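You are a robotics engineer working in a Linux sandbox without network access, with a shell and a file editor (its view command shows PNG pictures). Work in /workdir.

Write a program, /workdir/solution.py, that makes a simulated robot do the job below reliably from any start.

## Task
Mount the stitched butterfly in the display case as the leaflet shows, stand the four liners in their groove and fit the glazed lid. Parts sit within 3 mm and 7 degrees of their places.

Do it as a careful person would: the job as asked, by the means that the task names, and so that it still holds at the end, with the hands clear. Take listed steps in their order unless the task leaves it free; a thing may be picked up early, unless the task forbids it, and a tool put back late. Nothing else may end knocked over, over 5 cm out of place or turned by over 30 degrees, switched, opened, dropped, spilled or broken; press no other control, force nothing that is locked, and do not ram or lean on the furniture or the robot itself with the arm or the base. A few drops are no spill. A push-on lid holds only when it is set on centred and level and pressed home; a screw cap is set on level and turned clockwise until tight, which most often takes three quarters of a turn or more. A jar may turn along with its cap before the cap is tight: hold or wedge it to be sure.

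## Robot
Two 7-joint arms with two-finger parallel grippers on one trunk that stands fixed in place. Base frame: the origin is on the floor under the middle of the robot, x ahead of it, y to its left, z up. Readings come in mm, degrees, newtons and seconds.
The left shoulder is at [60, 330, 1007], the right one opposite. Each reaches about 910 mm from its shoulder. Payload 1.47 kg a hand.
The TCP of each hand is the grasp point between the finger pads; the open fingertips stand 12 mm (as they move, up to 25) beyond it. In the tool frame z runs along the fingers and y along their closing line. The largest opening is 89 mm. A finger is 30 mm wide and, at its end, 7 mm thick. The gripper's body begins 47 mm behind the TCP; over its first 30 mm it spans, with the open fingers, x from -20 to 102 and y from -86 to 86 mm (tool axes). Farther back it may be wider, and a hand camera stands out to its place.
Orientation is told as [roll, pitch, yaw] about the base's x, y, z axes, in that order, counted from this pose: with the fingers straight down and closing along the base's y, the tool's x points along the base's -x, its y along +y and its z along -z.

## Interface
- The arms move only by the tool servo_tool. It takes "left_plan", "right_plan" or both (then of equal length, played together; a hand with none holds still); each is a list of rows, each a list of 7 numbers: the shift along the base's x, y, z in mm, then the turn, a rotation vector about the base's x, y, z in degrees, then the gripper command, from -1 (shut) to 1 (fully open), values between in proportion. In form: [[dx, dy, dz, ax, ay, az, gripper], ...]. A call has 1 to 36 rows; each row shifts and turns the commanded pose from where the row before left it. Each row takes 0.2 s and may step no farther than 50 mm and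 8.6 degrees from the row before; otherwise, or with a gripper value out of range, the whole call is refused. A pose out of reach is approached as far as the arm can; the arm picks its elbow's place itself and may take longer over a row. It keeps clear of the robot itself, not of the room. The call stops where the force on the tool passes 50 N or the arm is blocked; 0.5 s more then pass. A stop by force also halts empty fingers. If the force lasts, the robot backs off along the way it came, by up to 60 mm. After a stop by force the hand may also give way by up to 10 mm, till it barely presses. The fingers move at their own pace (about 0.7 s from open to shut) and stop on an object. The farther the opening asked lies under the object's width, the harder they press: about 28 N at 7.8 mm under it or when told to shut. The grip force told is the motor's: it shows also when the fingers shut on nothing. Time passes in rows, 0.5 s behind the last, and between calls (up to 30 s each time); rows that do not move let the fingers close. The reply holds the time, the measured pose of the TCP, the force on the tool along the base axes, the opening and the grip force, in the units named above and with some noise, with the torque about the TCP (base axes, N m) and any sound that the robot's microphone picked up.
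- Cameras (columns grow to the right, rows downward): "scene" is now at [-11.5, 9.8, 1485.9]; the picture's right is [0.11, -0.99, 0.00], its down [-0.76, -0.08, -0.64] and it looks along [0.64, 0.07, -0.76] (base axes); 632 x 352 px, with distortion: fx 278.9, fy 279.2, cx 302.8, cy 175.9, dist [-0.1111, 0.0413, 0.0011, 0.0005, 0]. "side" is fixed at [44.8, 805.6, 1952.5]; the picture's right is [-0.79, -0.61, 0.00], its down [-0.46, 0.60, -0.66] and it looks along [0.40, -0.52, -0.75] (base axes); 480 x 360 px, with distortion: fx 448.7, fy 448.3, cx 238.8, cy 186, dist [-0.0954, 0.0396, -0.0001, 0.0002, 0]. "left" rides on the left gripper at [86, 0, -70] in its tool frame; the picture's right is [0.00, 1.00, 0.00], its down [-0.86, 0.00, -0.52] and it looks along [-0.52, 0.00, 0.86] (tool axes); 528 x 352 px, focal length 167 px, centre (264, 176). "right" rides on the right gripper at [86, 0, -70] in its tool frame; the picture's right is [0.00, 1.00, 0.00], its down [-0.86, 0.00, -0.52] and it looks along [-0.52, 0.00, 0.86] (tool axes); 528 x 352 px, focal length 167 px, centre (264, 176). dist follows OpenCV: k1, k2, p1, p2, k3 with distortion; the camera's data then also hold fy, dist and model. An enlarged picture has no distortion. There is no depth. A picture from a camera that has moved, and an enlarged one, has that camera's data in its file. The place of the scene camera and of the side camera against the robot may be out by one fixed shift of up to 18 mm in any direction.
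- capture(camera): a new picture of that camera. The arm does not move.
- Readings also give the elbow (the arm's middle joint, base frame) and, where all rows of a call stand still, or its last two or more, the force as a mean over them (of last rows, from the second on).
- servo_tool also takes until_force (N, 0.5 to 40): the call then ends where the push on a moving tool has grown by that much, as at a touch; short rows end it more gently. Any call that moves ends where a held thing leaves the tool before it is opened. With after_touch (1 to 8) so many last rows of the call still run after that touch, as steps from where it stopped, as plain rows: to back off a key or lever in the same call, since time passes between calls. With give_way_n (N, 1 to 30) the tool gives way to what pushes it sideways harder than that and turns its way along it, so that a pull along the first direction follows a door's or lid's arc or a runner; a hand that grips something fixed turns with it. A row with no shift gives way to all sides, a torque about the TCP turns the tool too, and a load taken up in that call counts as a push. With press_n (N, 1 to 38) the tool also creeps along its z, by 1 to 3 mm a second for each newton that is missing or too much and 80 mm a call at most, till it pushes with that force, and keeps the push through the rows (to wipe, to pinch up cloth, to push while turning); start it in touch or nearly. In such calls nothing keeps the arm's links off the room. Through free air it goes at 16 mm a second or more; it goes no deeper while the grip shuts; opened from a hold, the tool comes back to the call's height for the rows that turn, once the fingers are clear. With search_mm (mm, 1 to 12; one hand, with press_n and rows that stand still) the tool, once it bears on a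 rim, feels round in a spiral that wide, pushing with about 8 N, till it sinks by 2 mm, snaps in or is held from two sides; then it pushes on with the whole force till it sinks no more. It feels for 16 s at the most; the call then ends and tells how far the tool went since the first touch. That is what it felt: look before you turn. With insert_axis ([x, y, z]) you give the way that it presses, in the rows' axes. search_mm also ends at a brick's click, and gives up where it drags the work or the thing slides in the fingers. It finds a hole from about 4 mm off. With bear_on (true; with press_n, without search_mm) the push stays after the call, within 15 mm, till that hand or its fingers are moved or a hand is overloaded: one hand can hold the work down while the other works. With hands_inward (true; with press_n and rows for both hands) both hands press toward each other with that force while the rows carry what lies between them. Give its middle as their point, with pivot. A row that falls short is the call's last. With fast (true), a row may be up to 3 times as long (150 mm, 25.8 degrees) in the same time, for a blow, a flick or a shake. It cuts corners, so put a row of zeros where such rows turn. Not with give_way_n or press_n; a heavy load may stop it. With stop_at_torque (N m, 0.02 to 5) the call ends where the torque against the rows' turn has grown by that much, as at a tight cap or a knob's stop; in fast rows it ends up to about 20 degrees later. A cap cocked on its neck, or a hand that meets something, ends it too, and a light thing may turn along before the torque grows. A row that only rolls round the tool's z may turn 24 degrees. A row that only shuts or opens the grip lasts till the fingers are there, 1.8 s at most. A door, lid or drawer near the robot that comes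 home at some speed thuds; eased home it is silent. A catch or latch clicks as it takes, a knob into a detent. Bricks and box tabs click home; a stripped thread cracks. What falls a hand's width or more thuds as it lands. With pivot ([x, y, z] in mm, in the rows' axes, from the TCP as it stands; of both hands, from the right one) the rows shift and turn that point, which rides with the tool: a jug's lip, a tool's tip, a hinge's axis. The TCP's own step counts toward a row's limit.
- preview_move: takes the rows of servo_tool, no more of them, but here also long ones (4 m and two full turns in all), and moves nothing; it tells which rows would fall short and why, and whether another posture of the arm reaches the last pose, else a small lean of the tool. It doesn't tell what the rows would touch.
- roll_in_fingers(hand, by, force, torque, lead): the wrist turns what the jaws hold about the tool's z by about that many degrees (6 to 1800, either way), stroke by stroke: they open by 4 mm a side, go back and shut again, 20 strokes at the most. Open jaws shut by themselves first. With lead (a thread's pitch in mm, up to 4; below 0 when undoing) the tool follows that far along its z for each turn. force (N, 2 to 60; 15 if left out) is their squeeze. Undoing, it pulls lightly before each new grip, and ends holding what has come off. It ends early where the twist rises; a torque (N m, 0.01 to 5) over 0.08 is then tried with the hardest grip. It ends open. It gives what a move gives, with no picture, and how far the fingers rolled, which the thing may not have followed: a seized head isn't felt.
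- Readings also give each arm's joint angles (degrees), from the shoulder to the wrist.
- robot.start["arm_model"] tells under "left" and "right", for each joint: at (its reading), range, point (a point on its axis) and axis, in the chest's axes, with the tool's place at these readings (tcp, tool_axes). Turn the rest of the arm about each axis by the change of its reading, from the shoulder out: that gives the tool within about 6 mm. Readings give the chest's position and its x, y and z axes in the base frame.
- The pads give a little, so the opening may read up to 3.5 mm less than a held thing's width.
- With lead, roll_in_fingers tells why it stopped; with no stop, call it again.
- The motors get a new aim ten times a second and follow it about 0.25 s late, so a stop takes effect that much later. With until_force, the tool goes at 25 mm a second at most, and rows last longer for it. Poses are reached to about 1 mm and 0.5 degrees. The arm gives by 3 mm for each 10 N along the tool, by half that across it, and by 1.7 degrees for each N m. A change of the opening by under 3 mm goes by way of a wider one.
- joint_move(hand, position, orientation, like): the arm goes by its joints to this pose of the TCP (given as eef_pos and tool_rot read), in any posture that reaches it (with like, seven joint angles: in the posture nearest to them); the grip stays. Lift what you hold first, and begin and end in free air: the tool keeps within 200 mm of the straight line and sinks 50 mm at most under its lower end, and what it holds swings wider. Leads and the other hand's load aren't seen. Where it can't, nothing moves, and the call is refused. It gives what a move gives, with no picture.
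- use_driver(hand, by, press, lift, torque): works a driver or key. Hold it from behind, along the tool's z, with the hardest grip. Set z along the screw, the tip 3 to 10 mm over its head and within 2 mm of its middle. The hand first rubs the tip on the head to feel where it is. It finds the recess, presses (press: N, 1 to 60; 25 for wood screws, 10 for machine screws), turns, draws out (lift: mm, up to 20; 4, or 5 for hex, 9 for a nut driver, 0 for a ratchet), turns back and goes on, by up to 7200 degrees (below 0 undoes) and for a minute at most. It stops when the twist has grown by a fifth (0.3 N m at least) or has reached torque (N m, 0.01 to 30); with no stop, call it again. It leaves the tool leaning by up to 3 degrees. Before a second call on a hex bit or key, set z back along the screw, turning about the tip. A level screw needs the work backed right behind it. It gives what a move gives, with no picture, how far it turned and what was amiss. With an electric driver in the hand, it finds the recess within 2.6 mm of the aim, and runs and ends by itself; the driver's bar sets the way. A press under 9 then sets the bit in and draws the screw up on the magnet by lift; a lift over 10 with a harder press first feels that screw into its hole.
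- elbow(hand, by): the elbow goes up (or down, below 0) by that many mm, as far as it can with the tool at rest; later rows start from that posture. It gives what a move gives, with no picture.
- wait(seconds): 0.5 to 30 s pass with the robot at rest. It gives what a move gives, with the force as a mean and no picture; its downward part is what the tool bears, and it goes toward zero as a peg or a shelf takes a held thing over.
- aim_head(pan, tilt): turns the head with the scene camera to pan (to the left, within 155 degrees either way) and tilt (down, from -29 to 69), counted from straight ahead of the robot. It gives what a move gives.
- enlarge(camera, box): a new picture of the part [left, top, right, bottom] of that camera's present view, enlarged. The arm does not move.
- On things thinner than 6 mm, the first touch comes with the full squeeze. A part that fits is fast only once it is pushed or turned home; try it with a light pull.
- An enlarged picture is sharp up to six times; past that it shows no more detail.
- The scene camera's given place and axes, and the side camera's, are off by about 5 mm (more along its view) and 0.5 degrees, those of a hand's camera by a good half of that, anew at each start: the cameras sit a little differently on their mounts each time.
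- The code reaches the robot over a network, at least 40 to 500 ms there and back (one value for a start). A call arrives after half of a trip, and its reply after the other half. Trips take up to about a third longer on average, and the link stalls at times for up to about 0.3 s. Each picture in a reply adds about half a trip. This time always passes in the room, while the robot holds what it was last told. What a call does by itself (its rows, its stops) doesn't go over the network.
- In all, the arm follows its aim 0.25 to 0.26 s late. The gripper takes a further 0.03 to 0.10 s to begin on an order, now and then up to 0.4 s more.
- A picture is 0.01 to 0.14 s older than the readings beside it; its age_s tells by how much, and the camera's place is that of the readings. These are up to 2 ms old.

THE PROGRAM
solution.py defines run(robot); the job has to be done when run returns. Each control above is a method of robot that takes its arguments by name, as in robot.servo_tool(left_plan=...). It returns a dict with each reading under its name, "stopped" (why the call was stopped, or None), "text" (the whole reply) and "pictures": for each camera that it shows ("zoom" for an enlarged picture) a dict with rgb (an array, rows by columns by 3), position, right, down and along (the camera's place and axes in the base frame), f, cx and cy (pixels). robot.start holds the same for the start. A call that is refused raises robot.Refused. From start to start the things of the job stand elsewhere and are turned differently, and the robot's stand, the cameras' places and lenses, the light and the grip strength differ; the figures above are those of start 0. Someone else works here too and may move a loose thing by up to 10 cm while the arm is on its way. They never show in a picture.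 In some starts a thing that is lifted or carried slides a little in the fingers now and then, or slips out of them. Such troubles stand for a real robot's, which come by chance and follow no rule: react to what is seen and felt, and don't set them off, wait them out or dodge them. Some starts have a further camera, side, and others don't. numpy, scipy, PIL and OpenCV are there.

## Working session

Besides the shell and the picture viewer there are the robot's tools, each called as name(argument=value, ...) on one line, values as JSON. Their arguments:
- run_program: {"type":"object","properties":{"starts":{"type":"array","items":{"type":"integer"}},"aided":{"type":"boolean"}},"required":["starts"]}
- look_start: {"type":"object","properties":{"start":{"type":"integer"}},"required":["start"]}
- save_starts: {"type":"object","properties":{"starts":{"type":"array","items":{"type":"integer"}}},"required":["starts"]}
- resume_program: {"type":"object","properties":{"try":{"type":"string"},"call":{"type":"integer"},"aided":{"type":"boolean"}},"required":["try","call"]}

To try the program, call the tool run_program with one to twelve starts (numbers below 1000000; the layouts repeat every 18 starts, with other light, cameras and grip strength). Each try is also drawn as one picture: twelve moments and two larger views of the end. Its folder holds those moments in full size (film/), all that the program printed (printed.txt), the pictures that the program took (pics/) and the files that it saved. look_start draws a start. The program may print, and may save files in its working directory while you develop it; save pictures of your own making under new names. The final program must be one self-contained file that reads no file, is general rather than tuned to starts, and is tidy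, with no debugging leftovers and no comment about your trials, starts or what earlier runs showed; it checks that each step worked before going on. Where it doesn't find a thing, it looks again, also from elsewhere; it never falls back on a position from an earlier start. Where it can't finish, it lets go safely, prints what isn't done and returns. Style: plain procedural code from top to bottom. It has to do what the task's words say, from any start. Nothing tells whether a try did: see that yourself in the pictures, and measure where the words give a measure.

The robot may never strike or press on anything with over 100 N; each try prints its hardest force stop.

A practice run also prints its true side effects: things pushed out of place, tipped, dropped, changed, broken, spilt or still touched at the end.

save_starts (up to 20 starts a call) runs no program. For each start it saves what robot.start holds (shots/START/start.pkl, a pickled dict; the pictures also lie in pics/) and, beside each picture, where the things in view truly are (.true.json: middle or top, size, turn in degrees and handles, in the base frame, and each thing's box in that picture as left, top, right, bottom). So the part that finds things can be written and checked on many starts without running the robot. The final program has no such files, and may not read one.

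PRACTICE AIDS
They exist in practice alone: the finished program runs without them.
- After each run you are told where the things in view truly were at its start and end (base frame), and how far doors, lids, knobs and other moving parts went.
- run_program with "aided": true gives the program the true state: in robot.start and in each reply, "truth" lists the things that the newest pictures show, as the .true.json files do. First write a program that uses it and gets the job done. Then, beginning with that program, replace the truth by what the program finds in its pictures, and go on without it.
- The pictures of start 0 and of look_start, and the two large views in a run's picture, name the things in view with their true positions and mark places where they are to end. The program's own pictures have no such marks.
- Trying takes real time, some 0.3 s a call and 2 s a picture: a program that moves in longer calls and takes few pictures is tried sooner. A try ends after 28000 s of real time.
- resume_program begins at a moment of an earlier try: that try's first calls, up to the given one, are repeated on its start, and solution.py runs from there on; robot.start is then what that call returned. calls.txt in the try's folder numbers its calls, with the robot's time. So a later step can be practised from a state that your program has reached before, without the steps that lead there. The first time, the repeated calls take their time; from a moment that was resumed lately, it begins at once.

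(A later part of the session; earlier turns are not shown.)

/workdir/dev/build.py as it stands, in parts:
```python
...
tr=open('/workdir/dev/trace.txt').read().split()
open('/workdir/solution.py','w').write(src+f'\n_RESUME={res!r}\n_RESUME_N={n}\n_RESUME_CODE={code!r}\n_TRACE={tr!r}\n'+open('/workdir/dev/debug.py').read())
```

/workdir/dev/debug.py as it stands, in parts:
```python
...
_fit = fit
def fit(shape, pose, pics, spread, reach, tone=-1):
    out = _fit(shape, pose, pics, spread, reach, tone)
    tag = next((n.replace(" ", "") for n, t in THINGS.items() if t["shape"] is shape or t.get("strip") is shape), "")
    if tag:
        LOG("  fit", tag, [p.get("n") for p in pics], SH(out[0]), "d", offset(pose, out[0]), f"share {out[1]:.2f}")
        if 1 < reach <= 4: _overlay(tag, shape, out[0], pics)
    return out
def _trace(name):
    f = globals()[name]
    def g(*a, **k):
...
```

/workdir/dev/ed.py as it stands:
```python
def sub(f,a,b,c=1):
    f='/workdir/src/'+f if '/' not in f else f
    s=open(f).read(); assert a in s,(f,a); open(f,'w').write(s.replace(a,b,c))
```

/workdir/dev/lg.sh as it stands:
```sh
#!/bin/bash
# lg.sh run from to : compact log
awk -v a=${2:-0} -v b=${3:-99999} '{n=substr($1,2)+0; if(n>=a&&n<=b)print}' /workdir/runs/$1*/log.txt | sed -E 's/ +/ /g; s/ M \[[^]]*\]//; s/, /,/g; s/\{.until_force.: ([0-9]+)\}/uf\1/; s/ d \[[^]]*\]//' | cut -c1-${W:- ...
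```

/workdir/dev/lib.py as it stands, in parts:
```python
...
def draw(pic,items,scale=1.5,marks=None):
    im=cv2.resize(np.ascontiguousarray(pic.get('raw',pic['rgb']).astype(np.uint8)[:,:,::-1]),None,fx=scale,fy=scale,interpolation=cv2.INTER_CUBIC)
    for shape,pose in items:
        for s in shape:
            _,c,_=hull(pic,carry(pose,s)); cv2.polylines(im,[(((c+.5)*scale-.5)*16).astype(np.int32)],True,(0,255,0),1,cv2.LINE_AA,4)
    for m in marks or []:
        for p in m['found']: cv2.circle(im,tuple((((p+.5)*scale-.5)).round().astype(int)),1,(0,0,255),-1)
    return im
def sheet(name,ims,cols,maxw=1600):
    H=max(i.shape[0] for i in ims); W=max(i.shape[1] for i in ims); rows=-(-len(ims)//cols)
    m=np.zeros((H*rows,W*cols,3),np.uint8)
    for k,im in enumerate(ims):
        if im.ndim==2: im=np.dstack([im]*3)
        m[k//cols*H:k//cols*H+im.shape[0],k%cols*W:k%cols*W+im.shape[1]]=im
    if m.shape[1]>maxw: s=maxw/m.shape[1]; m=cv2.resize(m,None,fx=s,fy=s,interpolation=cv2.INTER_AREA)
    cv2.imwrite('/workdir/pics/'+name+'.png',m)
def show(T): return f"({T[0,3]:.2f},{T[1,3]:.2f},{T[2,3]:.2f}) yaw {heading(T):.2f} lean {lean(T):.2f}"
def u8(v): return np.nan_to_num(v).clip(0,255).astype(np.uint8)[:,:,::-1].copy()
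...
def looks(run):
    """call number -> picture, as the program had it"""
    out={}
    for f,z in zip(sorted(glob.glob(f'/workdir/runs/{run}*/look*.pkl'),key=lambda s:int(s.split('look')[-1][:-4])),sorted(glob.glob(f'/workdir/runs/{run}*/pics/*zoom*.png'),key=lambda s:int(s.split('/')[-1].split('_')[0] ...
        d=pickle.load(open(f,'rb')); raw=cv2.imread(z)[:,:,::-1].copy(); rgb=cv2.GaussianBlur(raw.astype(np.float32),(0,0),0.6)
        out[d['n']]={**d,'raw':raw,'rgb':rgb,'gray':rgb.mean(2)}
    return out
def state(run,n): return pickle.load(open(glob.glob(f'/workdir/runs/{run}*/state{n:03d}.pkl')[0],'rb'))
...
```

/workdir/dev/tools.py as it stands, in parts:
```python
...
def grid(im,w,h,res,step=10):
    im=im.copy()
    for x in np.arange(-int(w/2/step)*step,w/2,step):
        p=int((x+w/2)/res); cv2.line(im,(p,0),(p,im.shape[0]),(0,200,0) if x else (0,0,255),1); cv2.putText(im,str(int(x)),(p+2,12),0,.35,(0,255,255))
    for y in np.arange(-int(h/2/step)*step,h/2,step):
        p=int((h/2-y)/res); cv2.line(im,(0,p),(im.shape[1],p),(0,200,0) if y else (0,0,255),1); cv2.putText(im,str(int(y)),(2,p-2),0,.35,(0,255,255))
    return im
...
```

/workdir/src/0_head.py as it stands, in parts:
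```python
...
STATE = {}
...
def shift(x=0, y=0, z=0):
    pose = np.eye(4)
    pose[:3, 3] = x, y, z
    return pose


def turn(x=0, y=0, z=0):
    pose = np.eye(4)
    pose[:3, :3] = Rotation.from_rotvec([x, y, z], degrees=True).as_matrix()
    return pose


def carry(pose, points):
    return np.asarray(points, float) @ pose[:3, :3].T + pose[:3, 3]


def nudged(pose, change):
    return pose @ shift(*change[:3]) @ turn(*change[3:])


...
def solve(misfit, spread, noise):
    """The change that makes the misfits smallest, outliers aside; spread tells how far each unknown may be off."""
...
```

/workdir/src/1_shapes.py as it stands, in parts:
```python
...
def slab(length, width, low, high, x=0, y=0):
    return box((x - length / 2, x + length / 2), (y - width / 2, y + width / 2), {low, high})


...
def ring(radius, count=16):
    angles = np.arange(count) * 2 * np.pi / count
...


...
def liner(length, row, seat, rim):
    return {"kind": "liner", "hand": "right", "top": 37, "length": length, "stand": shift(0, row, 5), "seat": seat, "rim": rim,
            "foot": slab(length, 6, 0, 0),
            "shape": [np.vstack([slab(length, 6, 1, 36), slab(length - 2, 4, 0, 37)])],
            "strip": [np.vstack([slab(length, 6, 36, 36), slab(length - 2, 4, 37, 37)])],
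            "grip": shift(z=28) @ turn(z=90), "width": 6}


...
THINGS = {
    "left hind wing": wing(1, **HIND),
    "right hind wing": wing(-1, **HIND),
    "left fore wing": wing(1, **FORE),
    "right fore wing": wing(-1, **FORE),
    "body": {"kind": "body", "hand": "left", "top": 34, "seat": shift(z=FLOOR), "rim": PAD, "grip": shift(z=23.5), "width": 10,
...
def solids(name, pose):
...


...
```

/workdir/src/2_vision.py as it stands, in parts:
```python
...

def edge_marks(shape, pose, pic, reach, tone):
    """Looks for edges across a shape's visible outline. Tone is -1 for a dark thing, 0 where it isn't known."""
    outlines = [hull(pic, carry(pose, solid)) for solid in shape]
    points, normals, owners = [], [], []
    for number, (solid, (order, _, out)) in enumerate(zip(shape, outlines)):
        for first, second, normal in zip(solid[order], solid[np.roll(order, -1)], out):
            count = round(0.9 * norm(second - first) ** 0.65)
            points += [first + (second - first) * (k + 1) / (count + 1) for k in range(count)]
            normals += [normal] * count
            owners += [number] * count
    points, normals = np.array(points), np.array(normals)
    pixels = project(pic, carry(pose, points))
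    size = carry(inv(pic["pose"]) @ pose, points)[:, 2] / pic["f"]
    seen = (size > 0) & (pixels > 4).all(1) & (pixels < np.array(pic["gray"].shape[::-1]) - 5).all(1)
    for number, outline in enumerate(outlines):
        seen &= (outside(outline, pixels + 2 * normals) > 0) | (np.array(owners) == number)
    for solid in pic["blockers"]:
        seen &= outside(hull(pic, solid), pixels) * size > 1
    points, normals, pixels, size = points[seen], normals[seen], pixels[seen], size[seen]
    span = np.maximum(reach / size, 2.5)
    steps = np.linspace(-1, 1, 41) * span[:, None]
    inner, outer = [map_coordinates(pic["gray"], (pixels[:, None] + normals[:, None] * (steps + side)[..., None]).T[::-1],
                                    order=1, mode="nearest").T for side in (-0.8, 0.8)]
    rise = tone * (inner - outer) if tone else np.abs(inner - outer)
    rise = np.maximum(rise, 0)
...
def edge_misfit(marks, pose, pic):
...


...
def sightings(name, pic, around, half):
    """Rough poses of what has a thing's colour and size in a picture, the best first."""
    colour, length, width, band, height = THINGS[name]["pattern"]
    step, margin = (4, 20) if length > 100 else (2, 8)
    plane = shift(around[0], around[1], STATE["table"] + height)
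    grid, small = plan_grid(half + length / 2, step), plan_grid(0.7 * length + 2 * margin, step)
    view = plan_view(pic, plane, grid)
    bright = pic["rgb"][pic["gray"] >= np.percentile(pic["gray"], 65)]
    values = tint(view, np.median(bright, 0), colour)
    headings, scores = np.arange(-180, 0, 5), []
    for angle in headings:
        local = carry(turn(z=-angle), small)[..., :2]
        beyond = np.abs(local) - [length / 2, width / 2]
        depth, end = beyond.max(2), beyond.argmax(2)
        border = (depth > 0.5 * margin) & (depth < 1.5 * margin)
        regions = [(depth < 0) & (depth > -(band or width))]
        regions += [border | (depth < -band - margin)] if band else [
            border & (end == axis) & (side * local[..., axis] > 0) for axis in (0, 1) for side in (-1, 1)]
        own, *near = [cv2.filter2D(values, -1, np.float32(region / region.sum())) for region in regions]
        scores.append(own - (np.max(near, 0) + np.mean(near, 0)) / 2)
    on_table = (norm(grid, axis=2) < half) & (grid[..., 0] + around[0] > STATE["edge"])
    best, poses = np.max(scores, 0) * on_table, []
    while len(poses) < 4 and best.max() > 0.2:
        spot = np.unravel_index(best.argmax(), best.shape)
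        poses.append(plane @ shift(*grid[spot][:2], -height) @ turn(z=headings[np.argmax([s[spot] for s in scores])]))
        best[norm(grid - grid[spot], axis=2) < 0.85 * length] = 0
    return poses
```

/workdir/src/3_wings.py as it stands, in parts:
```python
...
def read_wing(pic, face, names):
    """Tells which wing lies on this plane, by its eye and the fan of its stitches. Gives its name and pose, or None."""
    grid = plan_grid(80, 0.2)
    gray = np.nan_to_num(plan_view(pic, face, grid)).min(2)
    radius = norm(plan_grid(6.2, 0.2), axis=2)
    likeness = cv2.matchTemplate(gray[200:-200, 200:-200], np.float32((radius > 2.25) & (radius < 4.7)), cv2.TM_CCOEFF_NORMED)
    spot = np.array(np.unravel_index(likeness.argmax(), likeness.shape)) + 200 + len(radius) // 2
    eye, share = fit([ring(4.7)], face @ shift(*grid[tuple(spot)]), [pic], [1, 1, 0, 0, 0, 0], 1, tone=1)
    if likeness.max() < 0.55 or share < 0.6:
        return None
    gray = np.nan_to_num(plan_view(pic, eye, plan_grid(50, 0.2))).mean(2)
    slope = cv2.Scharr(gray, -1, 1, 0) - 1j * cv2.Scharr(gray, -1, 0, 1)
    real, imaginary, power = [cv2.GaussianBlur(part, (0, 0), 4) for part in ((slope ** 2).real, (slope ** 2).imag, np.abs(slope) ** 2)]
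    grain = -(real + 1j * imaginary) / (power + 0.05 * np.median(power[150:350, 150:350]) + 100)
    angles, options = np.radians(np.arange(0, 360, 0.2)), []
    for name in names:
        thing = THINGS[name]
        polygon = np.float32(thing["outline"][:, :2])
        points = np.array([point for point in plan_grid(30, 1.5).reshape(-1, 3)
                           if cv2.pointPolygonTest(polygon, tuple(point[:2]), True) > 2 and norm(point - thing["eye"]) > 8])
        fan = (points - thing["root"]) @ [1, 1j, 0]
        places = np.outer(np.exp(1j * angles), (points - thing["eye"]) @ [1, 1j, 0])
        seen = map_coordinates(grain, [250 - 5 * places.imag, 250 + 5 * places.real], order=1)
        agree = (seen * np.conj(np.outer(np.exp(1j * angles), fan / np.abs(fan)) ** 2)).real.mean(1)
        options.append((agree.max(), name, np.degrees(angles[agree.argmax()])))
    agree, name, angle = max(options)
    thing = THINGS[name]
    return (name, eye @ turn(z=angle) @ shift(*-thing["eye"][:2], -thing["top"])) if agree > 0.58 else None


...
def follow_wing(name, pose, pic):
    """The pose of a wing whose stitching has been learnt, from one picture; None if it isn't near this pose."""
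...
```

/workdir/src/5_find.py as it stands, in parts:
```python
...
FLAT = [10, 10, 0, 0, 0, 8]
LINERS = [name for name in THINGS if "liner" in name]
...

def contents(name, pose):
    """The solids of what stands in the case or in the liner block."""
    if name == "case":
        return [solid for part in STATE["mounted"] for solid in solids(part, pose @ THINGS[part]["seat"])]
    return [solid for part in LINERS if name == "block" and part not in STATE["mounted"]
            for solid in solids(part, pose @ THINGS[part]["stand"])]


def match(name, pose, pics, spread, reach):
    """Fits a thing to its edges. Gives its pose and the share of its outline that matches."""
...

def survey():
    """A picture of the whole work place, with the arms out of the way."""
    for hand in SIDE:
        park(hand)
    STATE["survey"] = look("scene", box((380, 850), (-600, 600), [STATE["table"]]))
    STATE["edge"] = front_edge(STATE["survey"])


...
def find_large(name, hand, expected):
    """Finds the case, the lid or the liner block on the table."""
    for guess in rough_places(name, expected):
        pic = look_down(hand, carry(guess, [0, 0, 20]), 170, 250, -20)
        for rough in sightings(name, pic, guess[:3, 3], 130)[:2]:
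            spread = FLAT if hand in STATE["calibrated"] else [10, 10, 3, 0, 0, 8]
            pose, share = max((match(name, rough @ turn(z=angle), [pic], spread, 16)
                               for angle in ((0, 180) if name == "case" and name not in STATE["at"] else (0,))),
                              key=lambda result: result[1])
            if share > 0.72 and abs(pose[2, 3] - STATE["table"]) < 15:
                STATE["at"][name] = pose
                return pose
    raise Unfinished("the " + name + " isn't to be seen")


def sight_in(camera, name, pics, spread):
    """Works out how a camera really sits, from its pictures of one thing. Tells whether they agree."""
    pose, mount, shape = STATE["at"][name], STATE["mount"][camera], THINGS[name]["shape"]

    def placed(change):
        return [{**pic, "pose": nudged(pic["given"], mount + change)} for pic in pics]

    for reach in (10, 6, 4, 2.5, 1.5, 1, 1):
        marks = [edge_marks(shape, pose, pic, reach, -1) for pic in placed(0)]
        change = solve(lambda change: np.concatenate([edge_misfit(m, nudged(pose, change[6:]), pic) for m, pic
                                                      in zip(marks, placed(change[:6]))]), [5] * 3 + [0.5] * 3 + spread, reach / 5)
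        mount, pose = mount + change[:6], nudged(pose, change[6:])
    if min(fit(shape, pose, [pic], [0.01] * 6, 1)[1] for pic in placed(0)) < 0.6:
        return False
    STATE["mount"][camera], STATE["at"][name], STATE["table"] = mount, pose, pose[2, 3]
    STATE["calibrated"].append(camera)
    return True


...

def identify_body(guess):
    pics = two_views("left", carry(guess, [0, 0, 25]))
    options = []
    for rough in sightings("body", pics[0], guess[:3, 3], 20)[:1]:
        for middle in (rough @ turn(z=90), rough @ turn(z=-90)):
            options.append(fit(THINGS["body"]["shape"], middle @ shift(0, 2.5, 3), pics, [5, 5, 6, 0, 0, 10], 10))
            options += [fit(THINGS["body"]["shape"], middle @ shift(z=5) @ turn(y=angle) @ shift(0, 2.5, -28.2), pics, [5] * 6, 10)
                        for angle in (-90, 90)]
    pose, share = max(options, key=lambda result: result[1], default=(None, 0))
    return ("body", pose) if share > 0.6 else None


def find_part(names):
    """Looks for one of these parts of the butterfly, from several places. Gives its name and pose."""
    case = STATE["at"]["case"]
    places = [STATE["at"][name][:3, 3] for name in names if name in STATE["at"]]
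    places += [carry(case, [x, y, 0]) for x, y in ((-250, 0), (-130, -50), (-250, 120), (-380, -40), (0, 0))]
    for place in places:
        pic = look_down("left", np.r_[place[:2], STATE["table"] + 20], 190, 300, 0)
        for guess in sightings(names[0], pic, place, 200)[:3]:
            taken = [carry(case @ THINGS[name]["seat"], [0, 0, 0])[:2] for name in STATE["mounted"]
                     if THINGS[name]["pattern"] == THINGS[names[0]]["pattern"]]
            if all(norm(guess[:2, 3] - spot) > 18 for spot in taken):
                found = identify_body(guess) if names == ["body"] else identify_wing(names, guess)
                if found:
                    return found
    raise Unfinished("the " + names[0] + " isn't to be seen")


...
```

```bash
cd /workdir/runs; python3 ../dev/mont.py m 2 $(ls 012_start1/ov019*block.jpg | tail -1) $(ls 012_start5/ov019*block.jpg| tail -1) 012_start3/ov067*.jpg 012_start3/ov075*liner.jpg 012_start3/ov075*case.jpg; ../dev/lg.sh 012_start8 225 260 | cut -c1-170; cat ../dev/mont.py
```

```text
[225] > identify_body (515.8,287.4,739.6|-5.0,0.0)
[226] . l 6 [ -26.9 -77.3 -130.2] g89 (445.0,296.5,835.0|-95.0,14.1) F [-0.1,-0.1,-0.2] w 88.4 0.1 J [15,-9,-11,157,-6,18,4]
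[228] . l 4 [64. -8.4 14.4] g89 (509.3,286.5,848.0|-95.5,4.1) F [0.2,0.6,0.4] w 88.4 0.1 J [17,4,-12,134,1,37,-1]
[229] > identify_body (389.8,335.4,739.6|-175.0,0.0)
[230] . l 7 [-197. 47.7 -11.7] g89 (310.8,332.4,837.5|-89.3,13.9) F [-0.5,-0.1,-0.3] w 88.4 0.1 J [13,-49,-24,180,-31,35,19]
[232] . l 4 [72.2 3. 11.9] g89 (385.0,335.5,849.8|-89.0,4.1) F [-1.0,-0.1,0.2] w 88.4 0.0 J [27,-22,-30,158,-18,38,13]
[233] fit body [231,233] (393.5,317.9,728.5|-0.5,0.0) share 0.25
[233] fit body [231,233] (423.4,321.4,742.0|2.3,92.5) share 0.14
[233] fit body [231,233] (366.6,324.5,742.6|-2.5,95.1) share 0.28
[233] fit body [231,233] (393.5,306.4,728.6|-179.5,0.0) share 0.24
[233] fit body [231,233] (367.3,321.9,749.1|172.8,104.9) share 0.23
[233] fit body [231,233] (422.8,316.4,738.1|179.6,85.6) share 0.12
[233] > identify_body (389.8,507.4,739.6|-150.0,0.0)
[234] . l 7 [-63.5 135.2 -13.5] g89 (319.9,469.7,837.0|-61.9,13.9) F [-0.9,0.1,0.6] w 88.4 0.1 J [-3,-34,-34,172,-38,28,25]
[236] . l 4 [63.8 34.5 12.4] g89 (384.0,506.4,846.0|-61.4,4.1) F [-0.5,1.0,0.3] w 88.4 0.1 J [14,-13,-44,150,-16,36,12]
[238] . l 14 [ 147.5 -512.4 120.8] g89 (529.4,-5.1,968.9|-90.1,17.8) F [1.2,-1.0,0.0] w 88.4 0.1 J [42,10,-3,108,-14,48,47]
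[239] > identify_body (542.7,73.9,739.6|-180.0,0.0)
[240] . l 7 [ -55.2 115.4 -132.6] g89 (475.5,112.1,836.8|-117.8,14.2) F [-0.1,-0.2,0.4] w 88.4 0.0 J [31,4,-3,140,1,20,-1]
[242] . l 4 [ 61.2 -34.9 12.6] g89 (535.2,77.6,852.7|-118.2,4.0) F [-0.3,0.1,0.4] w 88.4 0.3 J [34,18,-6,114,3,43,-2]
[243] > identify_body (550.7,-90.1,739.6|-180.0,0.0)
[244] . l 5 [ -43.3 -117.2 -16.4] g89 (492.6,-40.5,833.7|-130.5,13.9) F [-0.7,0.2,-0.4] w 88.4 0.0 J [41,20,0,118,0,27,0]
[246] . l 4 [ 53. -45.1 15.7] g89 (548.5,-88.2,851.4|-130.8,4.1) F [0.1,-0.8,-0.4] w 88.4 0.0 J [40,37,0,85,0,53,0]
[247] > identify_body (524.7,-2.1,739.6|-85.0,0.0)
[248] . l 6 [-86.8 131.2 -15.1] g89 (460.2,43.2,835.0|-125.5,13.9) F [0.6,0.5,0.6] w 88.4 0.0 J [37,8,-1,135,0,22,0]
[250] . l 4 [ 59. -41.3 14.4] g89 (520.2,3.8,849.6|-125.5,4.2) F [-1.2,0.4,0.5] w 88.4 0.1 J [36,22,-1,108,0,44,0]
[251] Traceback (most recent call last):
import cv2, numpy as np, sys, glob
# usage: mont.py out cols files...
out=sys.argv[1]; cols=int(sys.argv[2]); fs=sys.argv[3:]
ims=[]
for f in fs:
    im=cv2.imread(f if f[-4:] in ('.png','.jpg') else f+'.png')
    if im is None: print('missing',f); continue
    ims.append((f.split('/')[-1].replace('.png',''),im))
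W=max(i.shape[1] for _,i in ims); H=max(i.shape[0] for _,i in ims)
rows=(len(ims)+cols-1)//cols
m=np.zeros((H*rows,W*cols,3),np.uint8)
for k,(n,im) in enumerate(ims):
    y,x=(k//cols)*H,(k%cols)*W
    m[y:y+im.shape[0],x:x+im.shape[1]]=im
    cv2.putText(m,n,(x+3,y+14),0,0.45,(0,255,0),1)
if m.shape[1]>1600: s=1600/m.shape[1]; m=cv2.resize(m,None,fx=s,fy=s,interpolation=cv2.INTER_AREA)
cv2.imwrite('/workdir/pics/'+out+'.png',m)
```

View /workdir/pics/m.png

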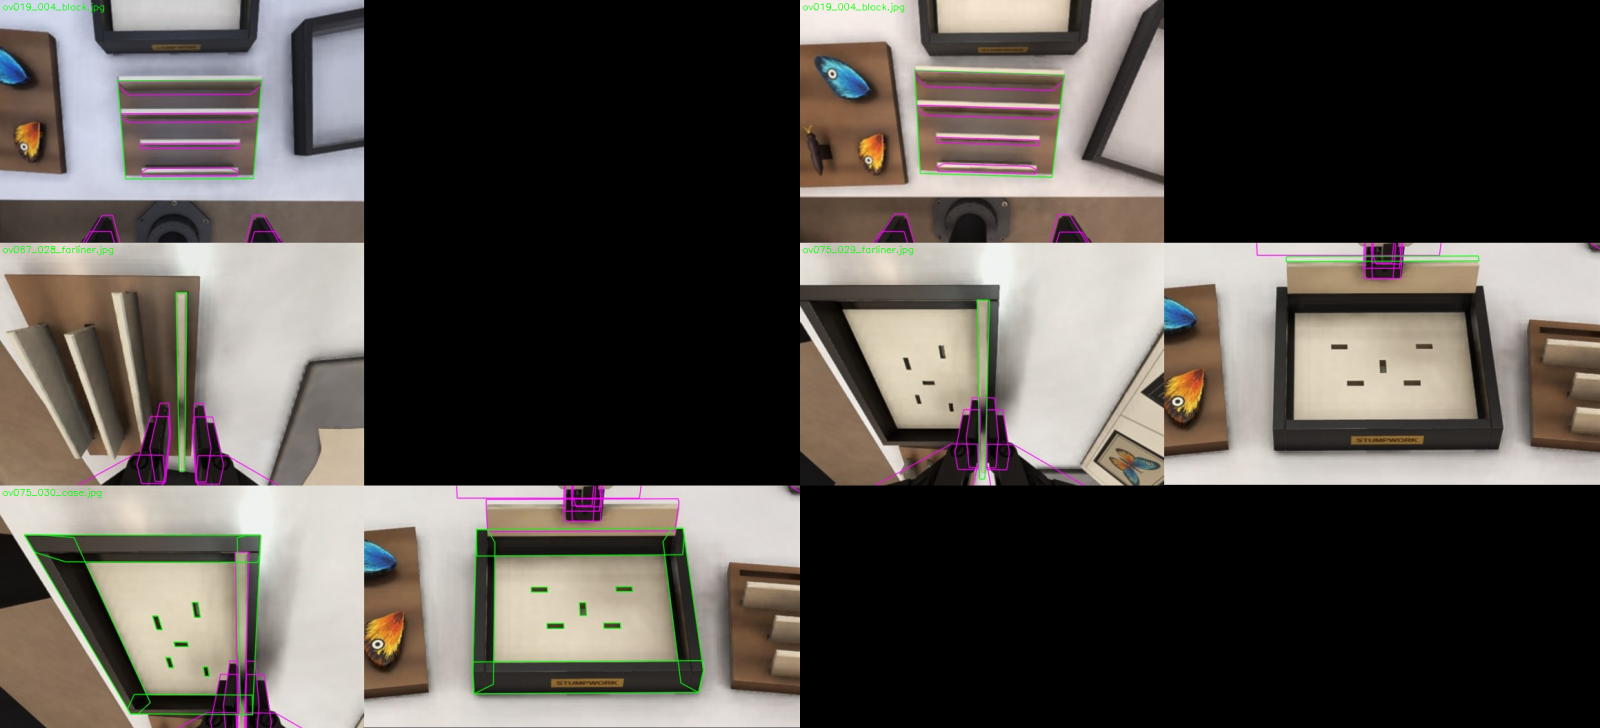

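```bash
cd /workdir/dev; cat > t30.py <<'E'
from lib import *
L=looks('012_start8'); print([k for k in L if 185<k<232])
STATE.update(state('012_start8',sorted(int(f[-7:-4]) for f in glob.glob('/workdir/runs/012_start8/state*'))[-1]))
T=shift(516,286,746)@turn(z=-90)
ims=[draw(L[k],[(THINGS['body']['shape'],T)],1) for k in (227,229)]+[u8(L[227]['rgb']),u8(L[229]['rgb'])]
sheet('m',ims,2)
E
python3 t30.py; ../dev/lg.sh 012_start8 60 190 | grep -v "fit \|follow_wing\| \. l .* g89" | cut -c1-150 | head -75
```

```text
[186, 189, 191, 193, 195, 197, 199, 201, 204, 206, 208, 210, 212, 214, 216, 218, 221, 223, 225, 227, 229, 231]
[61] > sight_in left case [pic,pic,pic] [5,5,0]
[61] < sight_in True 
[61] [-0.24 -0.17 -0.58 -0.08 -0.08 0.32] (593.9,-6.9,739.6|-87.0,0.0)
[61] > calibrate_head
[63] . joint_move [-21.6,-31.3,1.3,136.9,0.4,74.5,-20.5] (359.4,439.9,1019.8|-89.8,0.3) t 126.8
[64] > sight_in scene case [pic] [0,0,0]
[64] < sight_in True 
[64] [ 5.35 -3.34 -5.97 0.33 -0.15 0.19] (593.9,-6.9,739.6|-87.0,0.0)
[64] > mount [left hind wing,right hind wing]
[64] > find_part [left hind wing,right hind wing]
[70] < find_part [right hind wing,(513.3,352.2,746.0|-90.0,0.2)] 
[70] > take_hold right hind wing left (0.9,5.2,35.8|8.5,0.0) 35 19
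[71] . l 4 [ 13.4 -1.5 -49.7] g48 (520.2,351.2,795.2|-81.5,0.1) F [0.3,-0.4,-0.3] w 48.5 0.0 J [-16,14,13,130,-5,35,10]
[73] . l 3 [-2. 0.4 -0.6] g48 (518.6,352.7,794.4|-81.5,0.1) F [0.5,0.4,-0.2] w 48.5 0.0 J [-16,14,13,130,-5,34,9]
[74] . l 5 [ -0.4 -1.1 -12.3] g48 uf5 (518.1,352.2,781.3|-81.5,0.4) F [-0.8,0.3,1.0] w 48.5 0.2 J [-15,16,12,130,-6,33,10]
[75] . l 3 [0. 0. 0.] g26 (518.0,352.3,781.4|-81.5,0.3) F [0.0,0.2,0.4] w 35.4 23.1 J [-15,16,12,130,-6,33,10]
[75] < take_hold True 
[76] . l 5 [ 0. 0. 14.] g26 (518.7,352.5,795.4|-81.5,0.3) F [0.0,-0.4,0.2] w 35.4 23.1 J [-16,14,13,130,-5,35,9]
[76] > insert right hind wing left (-0.9,-4.8,-35.1|-8.5,0.2)
[77] . l 19 [ 62.7 -385.1 -0.7] g26 (582.1,-33.6,794.2|-78.9,0.0) F [-0.1,0.2,-0.3] w 34.7 22.2 J [20,45,19,83,-16,54,55]
[77] > watch right hind wing left (-0.9,-4.8,-35.1|-8.5,0.2)
[78] T hind wing[577,-33,769]y-88t3
[79] T hind wing[577,-33,770]y-88t3
[79] < watch (-1.0,-3.4,-33.6|-9.2,3.2) [ -0.99 -3.39 -33.57 0.5 -3.16 -9.21]
[80] . l 2 [-1.6 -0.8 -1.2] g26 (580.4,-34.1,793.3|-77.8,3.0) F [0.2,-0.5,-0.1] w 34.7 22.2 J [22,46,18,79,-17,58,57]
[80] > watch right hind wing left (-1.0,-3.4,-33.6|-9.2,3.2)
[81] T hind wing[575,-32,769]y-87t0
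[82] < watch (-1.0,-3.2,-33.4|-9.3,3.2) [ -0.98 -3.2 -33.44 0.56 -3.14 -9.26]
[83] . l 3 [ 0.1 -0.2 -4.9] g26 (580.5,-34.1,787.8|-77.8,3.0) F [-0.3,0.4,0.1] w 34.7 22.5 J [22,47,17,79,-17,58,57]
[84] . l 9 [ 0. 0. -12.9] g26 uf20 (580.2,-33.5,779.5|-77.8,3.0) F [-0.6,-0.4,5.7] w 34.7 22.5 J [22,47,17,80,-17,57,57]
[84] < insert True 
[85] . l 3 [0. 0. 0.] g40 (580.1,-33.5,779.5|-77.8,3.0) F [0.1,-0.6,0.7] w 39.6 0.0 J [22,47,17,80,-17,57,57]
[86] . l 5 [ 0. 0. 25.] g40 (579.9,-33.2,801.7|-77.8,2.9) F [-0.4,-0.5,-0.1] w 39.6 0.1 J [22,45,17,79,-17,59,57]
[86] > press_home right hind wing left (0.9,5.2,35.8|8.5,0.0)
[87] . l 2 [-3.3 0.9 -0.5] g0 (576.5,-32.7,800.4|-78.3,0.7) F [-1.2,0.1,0.7] w 0.2 18.9 J [21,44,18,83,-16,55,56]
[88] . l 10 [ 0.1 0.4 -17.2] g0 uf15 (577.1,-32.5,789.3|-78.8,0.2) F [-1.2,1.0,6.3] w 0.2 17.0 J [21,44,18,84,-16,53,55]
[89] . l 2 [ 0. 0. 20.] g0 (577.1,-31.9,804.7|-78.8,0.4) F [-0.4,-0.9,-0.2] w 0.2 18.5 J [20,43,19,84,-15,54,55]
[89] > check_seated right hind wing left
[91] T display case[593,-6,756]y-87t0 hind wing[574,-32,755]y-87t0
[92] < check_seated True 
[92] < mount right hind wing 
[92] > mount [left hind wing]
[92] > find_part [left hind wing]
[98] < find_part [left hind wing,(513.3,220.3,746.6|-90.2,0.3)] 
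[98] > take_hold left hind wing left (-0.9,5.2,35.8|-8.5,0.0) 35 19
[99] . l 3 [ 7.5 2.6 -47.5] g48 (518.3,220.3,799.6|-98.9,0.4) F [-0.6,0.1,-0.7] w 47.7 0.1 J [10,15,3,128,-2,36,6]
[101] . l 3 [ 0.3 1. -4.6] g48 (517.1,221.3,795.6|-98.7,0.4) F [0.1,-0.1,-0.8] w 47.7 0.1 J [10,15,3,128,-2,36,6]
[102] . l 3 [ 1.5 0. -0.6] g48 (518.1,220.2,795.0|-98.7,0.4) F [0.2,-0.6,-0.5] w 47.7 0.0 J [10,16,3,127,-2,36,6]
[103] . l 3 [0.5 1.1 0. ] g48 (519.0,221.3,794.8|-98.7,0.4) F [0.5,0.2,-0.2] w 47.7 0.0 J [9,16,3,127,-2,36,6]
[104] . l 5 [ -0.4 0. -12.3] g48 uf5 (517.6,221.0,782.8|-98.7,0.4) F [0.2,-0.8,-0.3] w 47.7 0.1 J [10,17,3,128,-2,34,6]
[105] . l 3 [0. 0. 0.] g26 (517.7,221.3,782.9|-98.7,0.1) F [0.9,0.3,-0.1] w 35.0 19.1 J [9,17,3,128,-1,34,6]
[105] < take_hold True 
[106] . l 5 [ 0. 0. 14.] g26 (517.2,222.7,795.6|-98.7,0.1) F [0.2,-0.3,-0.1] w 35.0 19.1 J [9,15,3,128,-1,36,5]
[106] > insert left hind wing left (1.4,-4.1,-36.2|8.5,0.2)
[107] . l 13 [ 59.9 -203.5 0.2] g26 (579.1,20.6,798.0|-96.2,0.2) F [0.5,-0.8,0.6] w 35.0 19.1 J [24,37,7,93,-5,49,27]
[107] > watch left hind wing left (1.4,-4.1,-36.2|8.5,0.2)
[108] T hind wing[574,19,771]y-87t1 fore wing[604,235,759]y-90t0
[109] < watch (1.6,-3.2,-36.0|9.4,1.0) [ 1.59 -3.25 -36. -1.02 0.16 9.44]
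[110] . l 3 [-3.3 -1.3 -6.8] g26 (574.8,19.6,790.6|-96.7,1.1) F [1.0,-1.0,-0.5] w 35.0 19.0 J [25,36,6,96,-6,46,28]
[111] . l 3 [ 1. -0.3 0.6] g26 (576.0,19.5,791.6|-96.7,1.1) F [-0.5,-0.3,0.4] w 35.0 20.0 J [25,36,6,95,-6,46,28]
[112] . l 10 [ 0. 0. -13.9] g26 uf20 (576.9,17.6,782.9|-96.7,1.1) F [-2.6,1.8,11.1] w 35.0 19.4 J [25,38,6,95,-6,45,28]
[112] < insert True 
[113] . l 3 [0. 0. 0.] g40 (576.7,17.6,782.9|-96.7,1.1) F [1.3,0.2,0.2] w 40.0 0.0 J [25,38,6,95,-6,46,28]
[114] . l 5 [ 0. 0. 25.] g40 (576.1,19.0,801.4|-96.7,1.1) F [0.1,-0.2,-0.1] w 40.0 0.0 J [25,36,7,95,-6,47,28]
[114] > press_home left hind wing left (-0.9,5.2,35.8|-8.5,0.0)
[115] . l 2 [-3.1 -1. -0.2] g0 (572.7,17.3,802.2|-96.2,0.2) F [0.7,-0.1,-0.7] w 0.0 18.6 J [25,36,7,94,-5,49,28]
[116] . l 11 [ 0.3 0.7 -19. ] g0 uf15 (573.0,16.7,789.3|-95.7,0.2) F [-4.0,1.5,9.8] w 0.0 16.7 J [25,37,6,94,-5,48,29]
[117] . l 2 [ 0. 0. 20.] g0 (572.8,16.3,802.9|-95.6,0.4) F [0.0,-0.8,0.9] w 0.0 18.9 J [25,36,7,94,-5,50,29]
[117] > check_seated left hind wing left
[119] T display case[593,-7,756]y-87t0 hind wing[572,16,755]y-87t0 hind wing[574,-33,755]y-87t0
[120] < check_seated True 
[120] < mount left hind wing 
[120] > mount [left fore wing,right fore wing]
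[120] > find_part [left fore wing,right fore wing]
[126] < find_part [left fore wing,(603.1,236.5,746.1|-89.6,0.3)] 
```

View /workdir/pics/m.png

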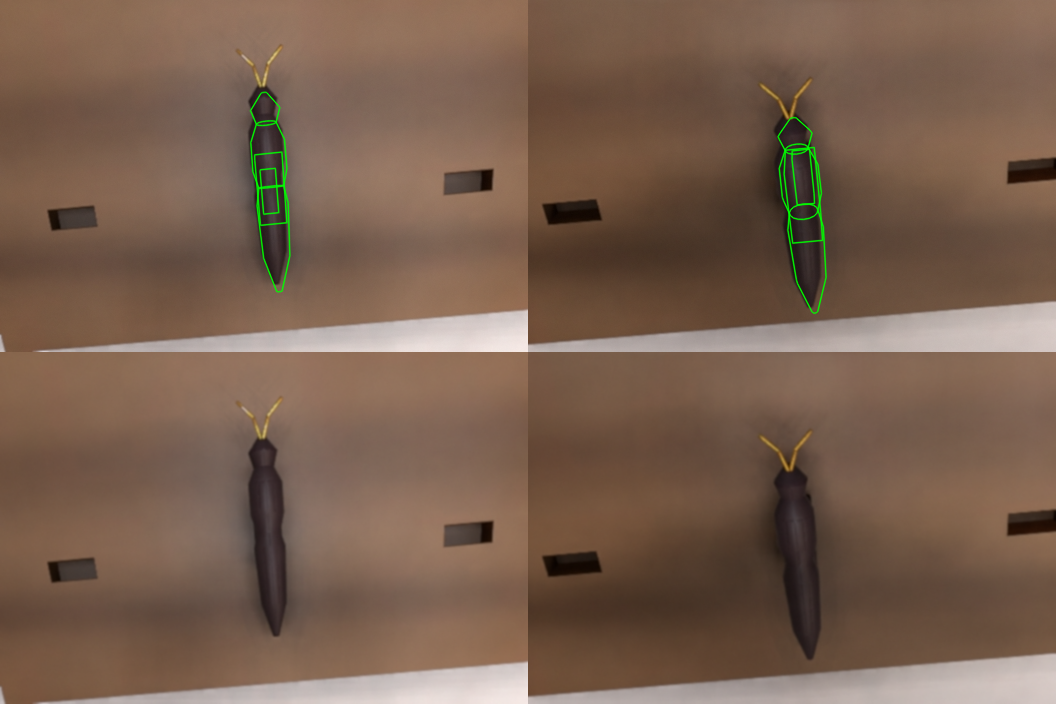

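```bash
cd /workdir/dev; python3 - <<'E'
from ed import sub
sub('2_vision.py','''def edge_marks(shape, pose, pic, reach, tone):
    """Looks for edges across a shape's visible outline. Tone is -1 for a dark thing, 0 where it isn't known."""
''','''def edge_marks(shape, tone, cover, pose, pic, reach):
    """Looks for edges across a shape's outline where its cover leaves it bare. Tone is -1 for dark, 1 for light, 0 for either."""
''')
sub('2_vision.py','for solid in pic["blockers"]:','for solid in pic["blockers"] + [carry(pose, solid) for solid in cover]:')
sub('2_vision.py','''def fit(shape, pose, pics, spread, reach, tone=-1):
    """Draws a shape onto its edges in the pictures. Gives the pose and the share of the outline that matches."""
    for now in [r for r in (24, 16, 10, 6, 4, 2.5, 1.5, 1) if r <= reach]:
        marks = [edge_marks(shape, pose, pic, now, tone) for pic in pics]
        pose = nudged(pose, solve(lambda change: np.concatenate(
            [edge_misfit(m, nudged(pose, change), pic) for m, pic in zip(marks, pics)]), spread, now / 5))
    hits = sum((np.abs(edge_misfit(m, pose, pic)) < 0.35 + m["size"] / 2).sum() for m, pic in zip(marks, pics))
    return pose, hits / max(20, sum(m["sought"] for m in marks))
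''','''def fit(outlines, pose, pics, spread, reach):
    """Draws outlines (shape, tone, cover) onto their edges in the pictures. Gives the pose and the share that matches."""
    for now in [r for r in (16, 10, 6, 4, 2.5, 1.5, 1) if r <= reach]:
        marks = [(edge_marks(*outline, pose, pic, now), pic) for outline in outlines for pic in pics]
        pose = nudged(pose, solve(lambda change: np.concatenate(
            [edge_misfit(m, nudged(pose, change), pic) for m, pic in marks]), spread, now / 5))
    hits = sum((np.abs(edge_misfit(m, pose, pic)) < 0.35 + m["size"] / 2).sum() for m, pic in marks)
    return pose, hits / max(20, sum(m["sought"] for m, _ in marks))
''')
sub('2_vision.py','> STATE["edge"])','> STATE["edge"] + 10)')
sub('3_wings.py','fit([ring(4.7)], face @ shift(*grid[tuple(spot)]), [pic], [1, 1, 0, 0, 0, 0], 1, tone=1)','fit([([ring(4.7)], 1, [])], face @ shift(*grid[tuple(spot)]), [pic], [1, 1, 0, 0, 0, 0], 1)')
s=open('/workdir/src/5_find.py').read()
a=s.index('def contents('); b=s.index('def survey(')
s=s[:a]+'''def outlines(name):
    """What shows of a thing as it now is: shapes with their tones and the solids that cover them."""
    shape = THINGS[name]["shape"]
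    if name == "case":
        return [(shape, -1, [solid for part in STATE["mounted"] for solid in solids(part, THINGS[part]["seat"])])]
    if name == "block":
        stored = [THINGS[part] for part in LINERS if part not in STATE["at"]]
        return [(shape, -1, [carry(part["stand"], part["shape"][0]) for part in stored])] + [
            ([carry(part["stand"], part["strip"])], 1, []) for part in stored]
    return [(shape, 0 if name in LINERS else -1, [])]


def follow(name, pose, pics, spread, reach=4):
    """A thing's exact pose from pictures that show it near this pose, or None."""
    if THINGS[name]["kind"] == "wing":
        return follow_wing(name, pose, pics[0])
    pose, share = fit(outlines(name), pose, pics, spread, reach)
    return pose if share > 0.55 else None


'''+s[b:]
s=s.replace('match(name, rough @ turn(z=angle), [pic], spread, 16)','fit(outlines(name), rough @ turn(z=angle), [pic], spread, 16)')
s=s.replace('pose, mount, shape = STATE["at"][name], STATE["mount"][camera], THINGS[name]["shape"]','pose, mount = STATE["at"][name], STATE["mount"][camera]')
s=s.replace('edge_marks(shape, pose, pic, reach, -1)','edge_marks(*outlines(name)[0], pose, pic, reach)').replace('fit(shape, pose, [pic], [0.01] * 6, 1)','fit(outlines(name), pose, [pic], [0.01] * 6, 1)')
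a=s.index('def identify_body('); b=s.index('def find_part(')
s=s[:a]+'''def raised(pose, height, pic):
    """A pose moved along its line of sight to this height over the table."""
    sight = pose[:3, 3] - pic["pose"][:3, 3]
    return shift(*sight * (STATE["table"] + height - pose[2, 3]) / sight[2]) @ pose


def identify_body(guess, wide):
    axis = guess @ shift(z=THINGS["body"]["pattern"][4])
    pics = two_views("left", raised(axis, 22, wide)[:3, 3])
    options = [fit(outlines("body"), raised(axis, height, wide) @ turn(z=angle) @ turn(y=roll) @ shift(0, 2.5, -28.2), pics,
                   [5] * 6 if roll else [5, 5, 6, 0, 0, 10], 10)
               for angle in (90, -90) for height, roll in ((32, 0), (5, 90), (5, -90), (19, 90), (19, -90))]
    pose, share = max(options, key=lambda result: result[1])
    return ("body", pose) if share > 0.6 else None


'''+s[b:]
s=s.replace('identify_body(guess) if','identify_body(guess, pic) if')
open('/workdir/src/5_find.py','w').write(s)
sub('1_shapes.py','"strip": [np.vstack([slab(length, 6, 36, 36), slab(length - 2, 4, 37, 37)])]','"strip": np.vstack([slab(length, 6, 36, 36), slab(length - 2, 4, 37, 37)])')
sub('/workdir/dev/debug.py','''def fit(shape, pose, pics, spread, reach, tone=-1):
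    out = _fit(shape, pose, pics, spread, reach, tone)
    tag = next((n.replace(" ", "") for n, t in THINGS.items() if t["shape"] is shape or t.get("strip") is shape), "")
''','''def fit(outs, pose, pics, spread, reach):
    out = _fit(outs, pose, pics, spread, reach); shape = [s for o in outs for s in o[0]]
    tag = next((n.replace(" ", "") for n, t in THINGS.items() if t["shape"] is outs[0][0]), "")
''')
sub('/workdir/dev/debug.py','if 1 < reach <= 4: _overlay','if reach > 1 and (out[1] > 0.5 or reach < 10): _overlay')
E
cat > t31.py <<'E'
from lib import *
import time
def ld(run):
    STATE.update(state(run,sorted(int(f[-7:-4]) for f in glob.glob(f'/workdir/runs/{run}/state*'))[-1])); return looks(run)
L=ld('012_start8')
import itertools
two_views=lambda *a:[L[227],L[229]]
t=time.time(); g=sightings('body',L[225],np.array([516,286,0.]),200); print([show(x) for x in g]); r=identify_body(g[0],L[225]); print(show(r[1]),time.time()-t)
ims=[draw(L[227],[(THINGS['body']['shape'],r[1])],1)]
for run,k,c in (('012_start1',19,(559,-69)),('012_start1',21,(590,214)),('012_start5',19,(457,-78)),('012_start5',22,(460,145)),('012_start3',65,(555,-273))):
    L=ld(run); STATE['at']={}; STATE['table']=739.5; STATE['edge']=330
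    for g in sightings('block',L[k],np.array([*c,0.]),130)[:2]:
        p,sh=fit(outlines('block'),g,[L[k]],FLAT,16); print(run,c,show(g),show(p),sh)
for ks,z in (((73,75),778.),((77,79),771.)):
    p,sh=fit(outlines('far liner'),shift(644,-50,z)@turn(z=-90),[L[k] for k in ks],[6,1,6,.2,6,.5],6); print(show(p),sh)
ims+=[draw(L[k],[(THINGS['far liner']['shape'],p)],1) for k in ks]
p,sh=fit(outlines('far liner'),shift(609.2,-279.6,744.5)@turn(z=-95.9),[L[67]],FLAT,6); print(show(p),sh)
ims+=[draw(L[67],[(THINGS['far liner']['shape'],p)],1)]
sheet('m',ims,2)
E
python3 t31.py
```

```text
['(516.00,288.00,739.60) yaw -5.00 lean 0.00', '(400.00,334.00,739.60) yaw -5.00 lean 0.00']Traceback (most recent call last):
  File "/workdir/dev/t31.py", line 8, in <module>
    t=time.time(); g=sightings('body',L[225],np.array([516,286,0.]),200); print([show(x) for x in g]); r=identify_body(g[0],L[225]); print(show(r[1]),time.time()-t)
                                                                                                         ~~~~~~~~~~~~~^^^^^^^^^^^^^
  File "/workdir/src/5_find.py", line 135, in identify_body
    pics = two_views("left", raised(axis, 22, wide)[:3, 3])
  File "/workdir/src/5_find.py", line 114, in two_views
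    return [look_down(hand, target, 52, 160, ahead, tilt, swing) for ahead, tilt in ((-10, 14), (75, 4))]
            ~~~~~~~~~^^^^^^^^^^^^^^^^^^^^^^^^^^^^^^^^^^^^^^^^^^^
  File "/workdir/src/4_robot.py", line 154, in look_down
    make_ready(hand)
    ~~~~~~~~~~^^^^^^
  File "/workdir/src/4_robot.py", line 111, in make_ready
    park(OTHER[hand])
    ~~~~^^^^^^^^^^^^^
  File "/workdir/src/4_robot.py", line 99, in park
    if norm(hand_pose(hand)[:3, 3] - place) < 10:
            ~~~~~~~~~^^^^^^
  File "/workdir/src/4_robot.py", line 19, in hand_pose
    pose = shift(*STATE["read"][hand + "_eef_pos"])
                  ~~~~~^^^^^^^^
KeyError: 'read'
```

View /workdir/pics/m.png

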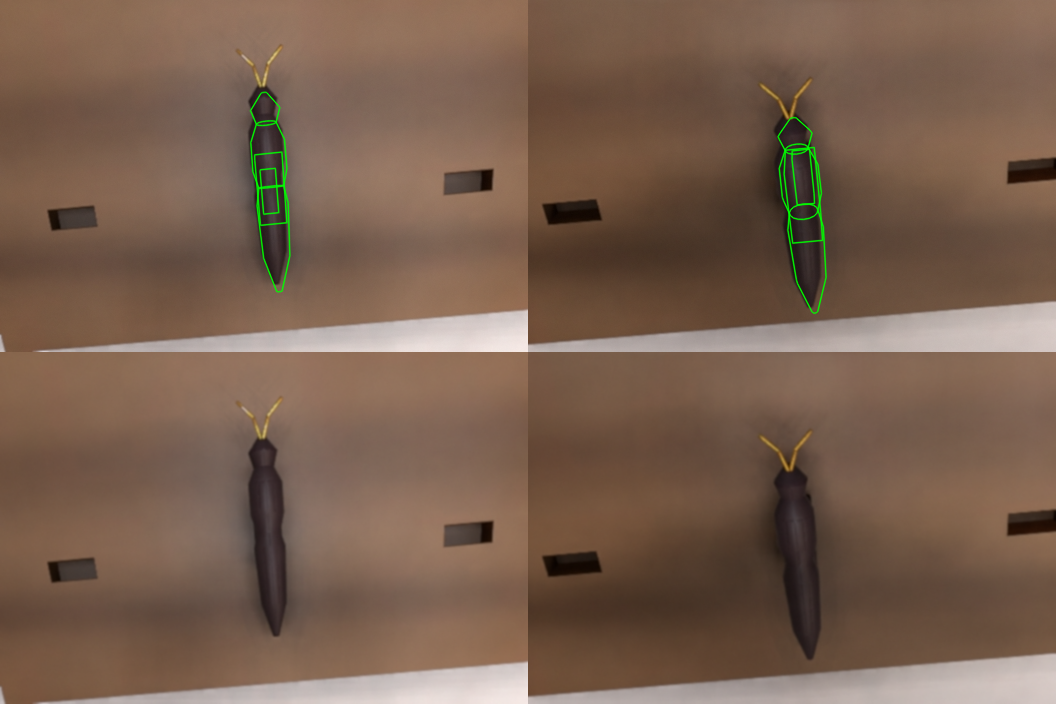

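```bash
cd /workdir/dev; sed -i 's/^two_views=lambda/import lib; lib.two_views=lambda/' t31.py; python3 t31.py
```

```text
['(516.00,288.00,739.60) yaw -5.00 lean 0.00', '(400.00,334.00,739.60) yaw -5.00 lean 0.00']
(518.28,286.77,747.43) yaw -90.27 lean 0.00 4.254284143447876
012_start1 (559, -69) (551.00,-69.00,739.50) yaw -90.00 lean 0.00 (558.44,-68.78,739.50) yaw -89.67 lean 0.00 1.0
012_start1 (590, 214) (558.00,214.00,739.50) yaw -90.00 lean 0.00 (556.46,210.13,739.50) yaw -90.27 lean 0.00 0.07971014492753623
012_start5 (457, -78) (449.00,-86.00,739.50) yaw -90.00 lean 0.00 (456.19,-76.97,739.50) yaw -91.25 lean 0.00 1.0
012_start5 (460, 145) (436.00,149.00,739.50) yaw -90.00 lean 0.00 (435.02,150.41,739.50) yaw -87.89 lean 0.00 0.2427536231884058
012_start3 (555, -273) (555.00,-273.00,739.50) yaw -95.00 lean 0.00 (555.35,-274.69,739.50) yaw -95.91 lean 0.00 0.9420289855072463
(644.66,-50.46,777.81) yaw -90.28 lean 0.62 0.8543689320388349
(644.74,-50.71,770.99) yaw -89.67 lean 0.47 0.72
(609.96,-279.11,744.50) yaw -95.71 lean 0.00 0.8421052631578947
```

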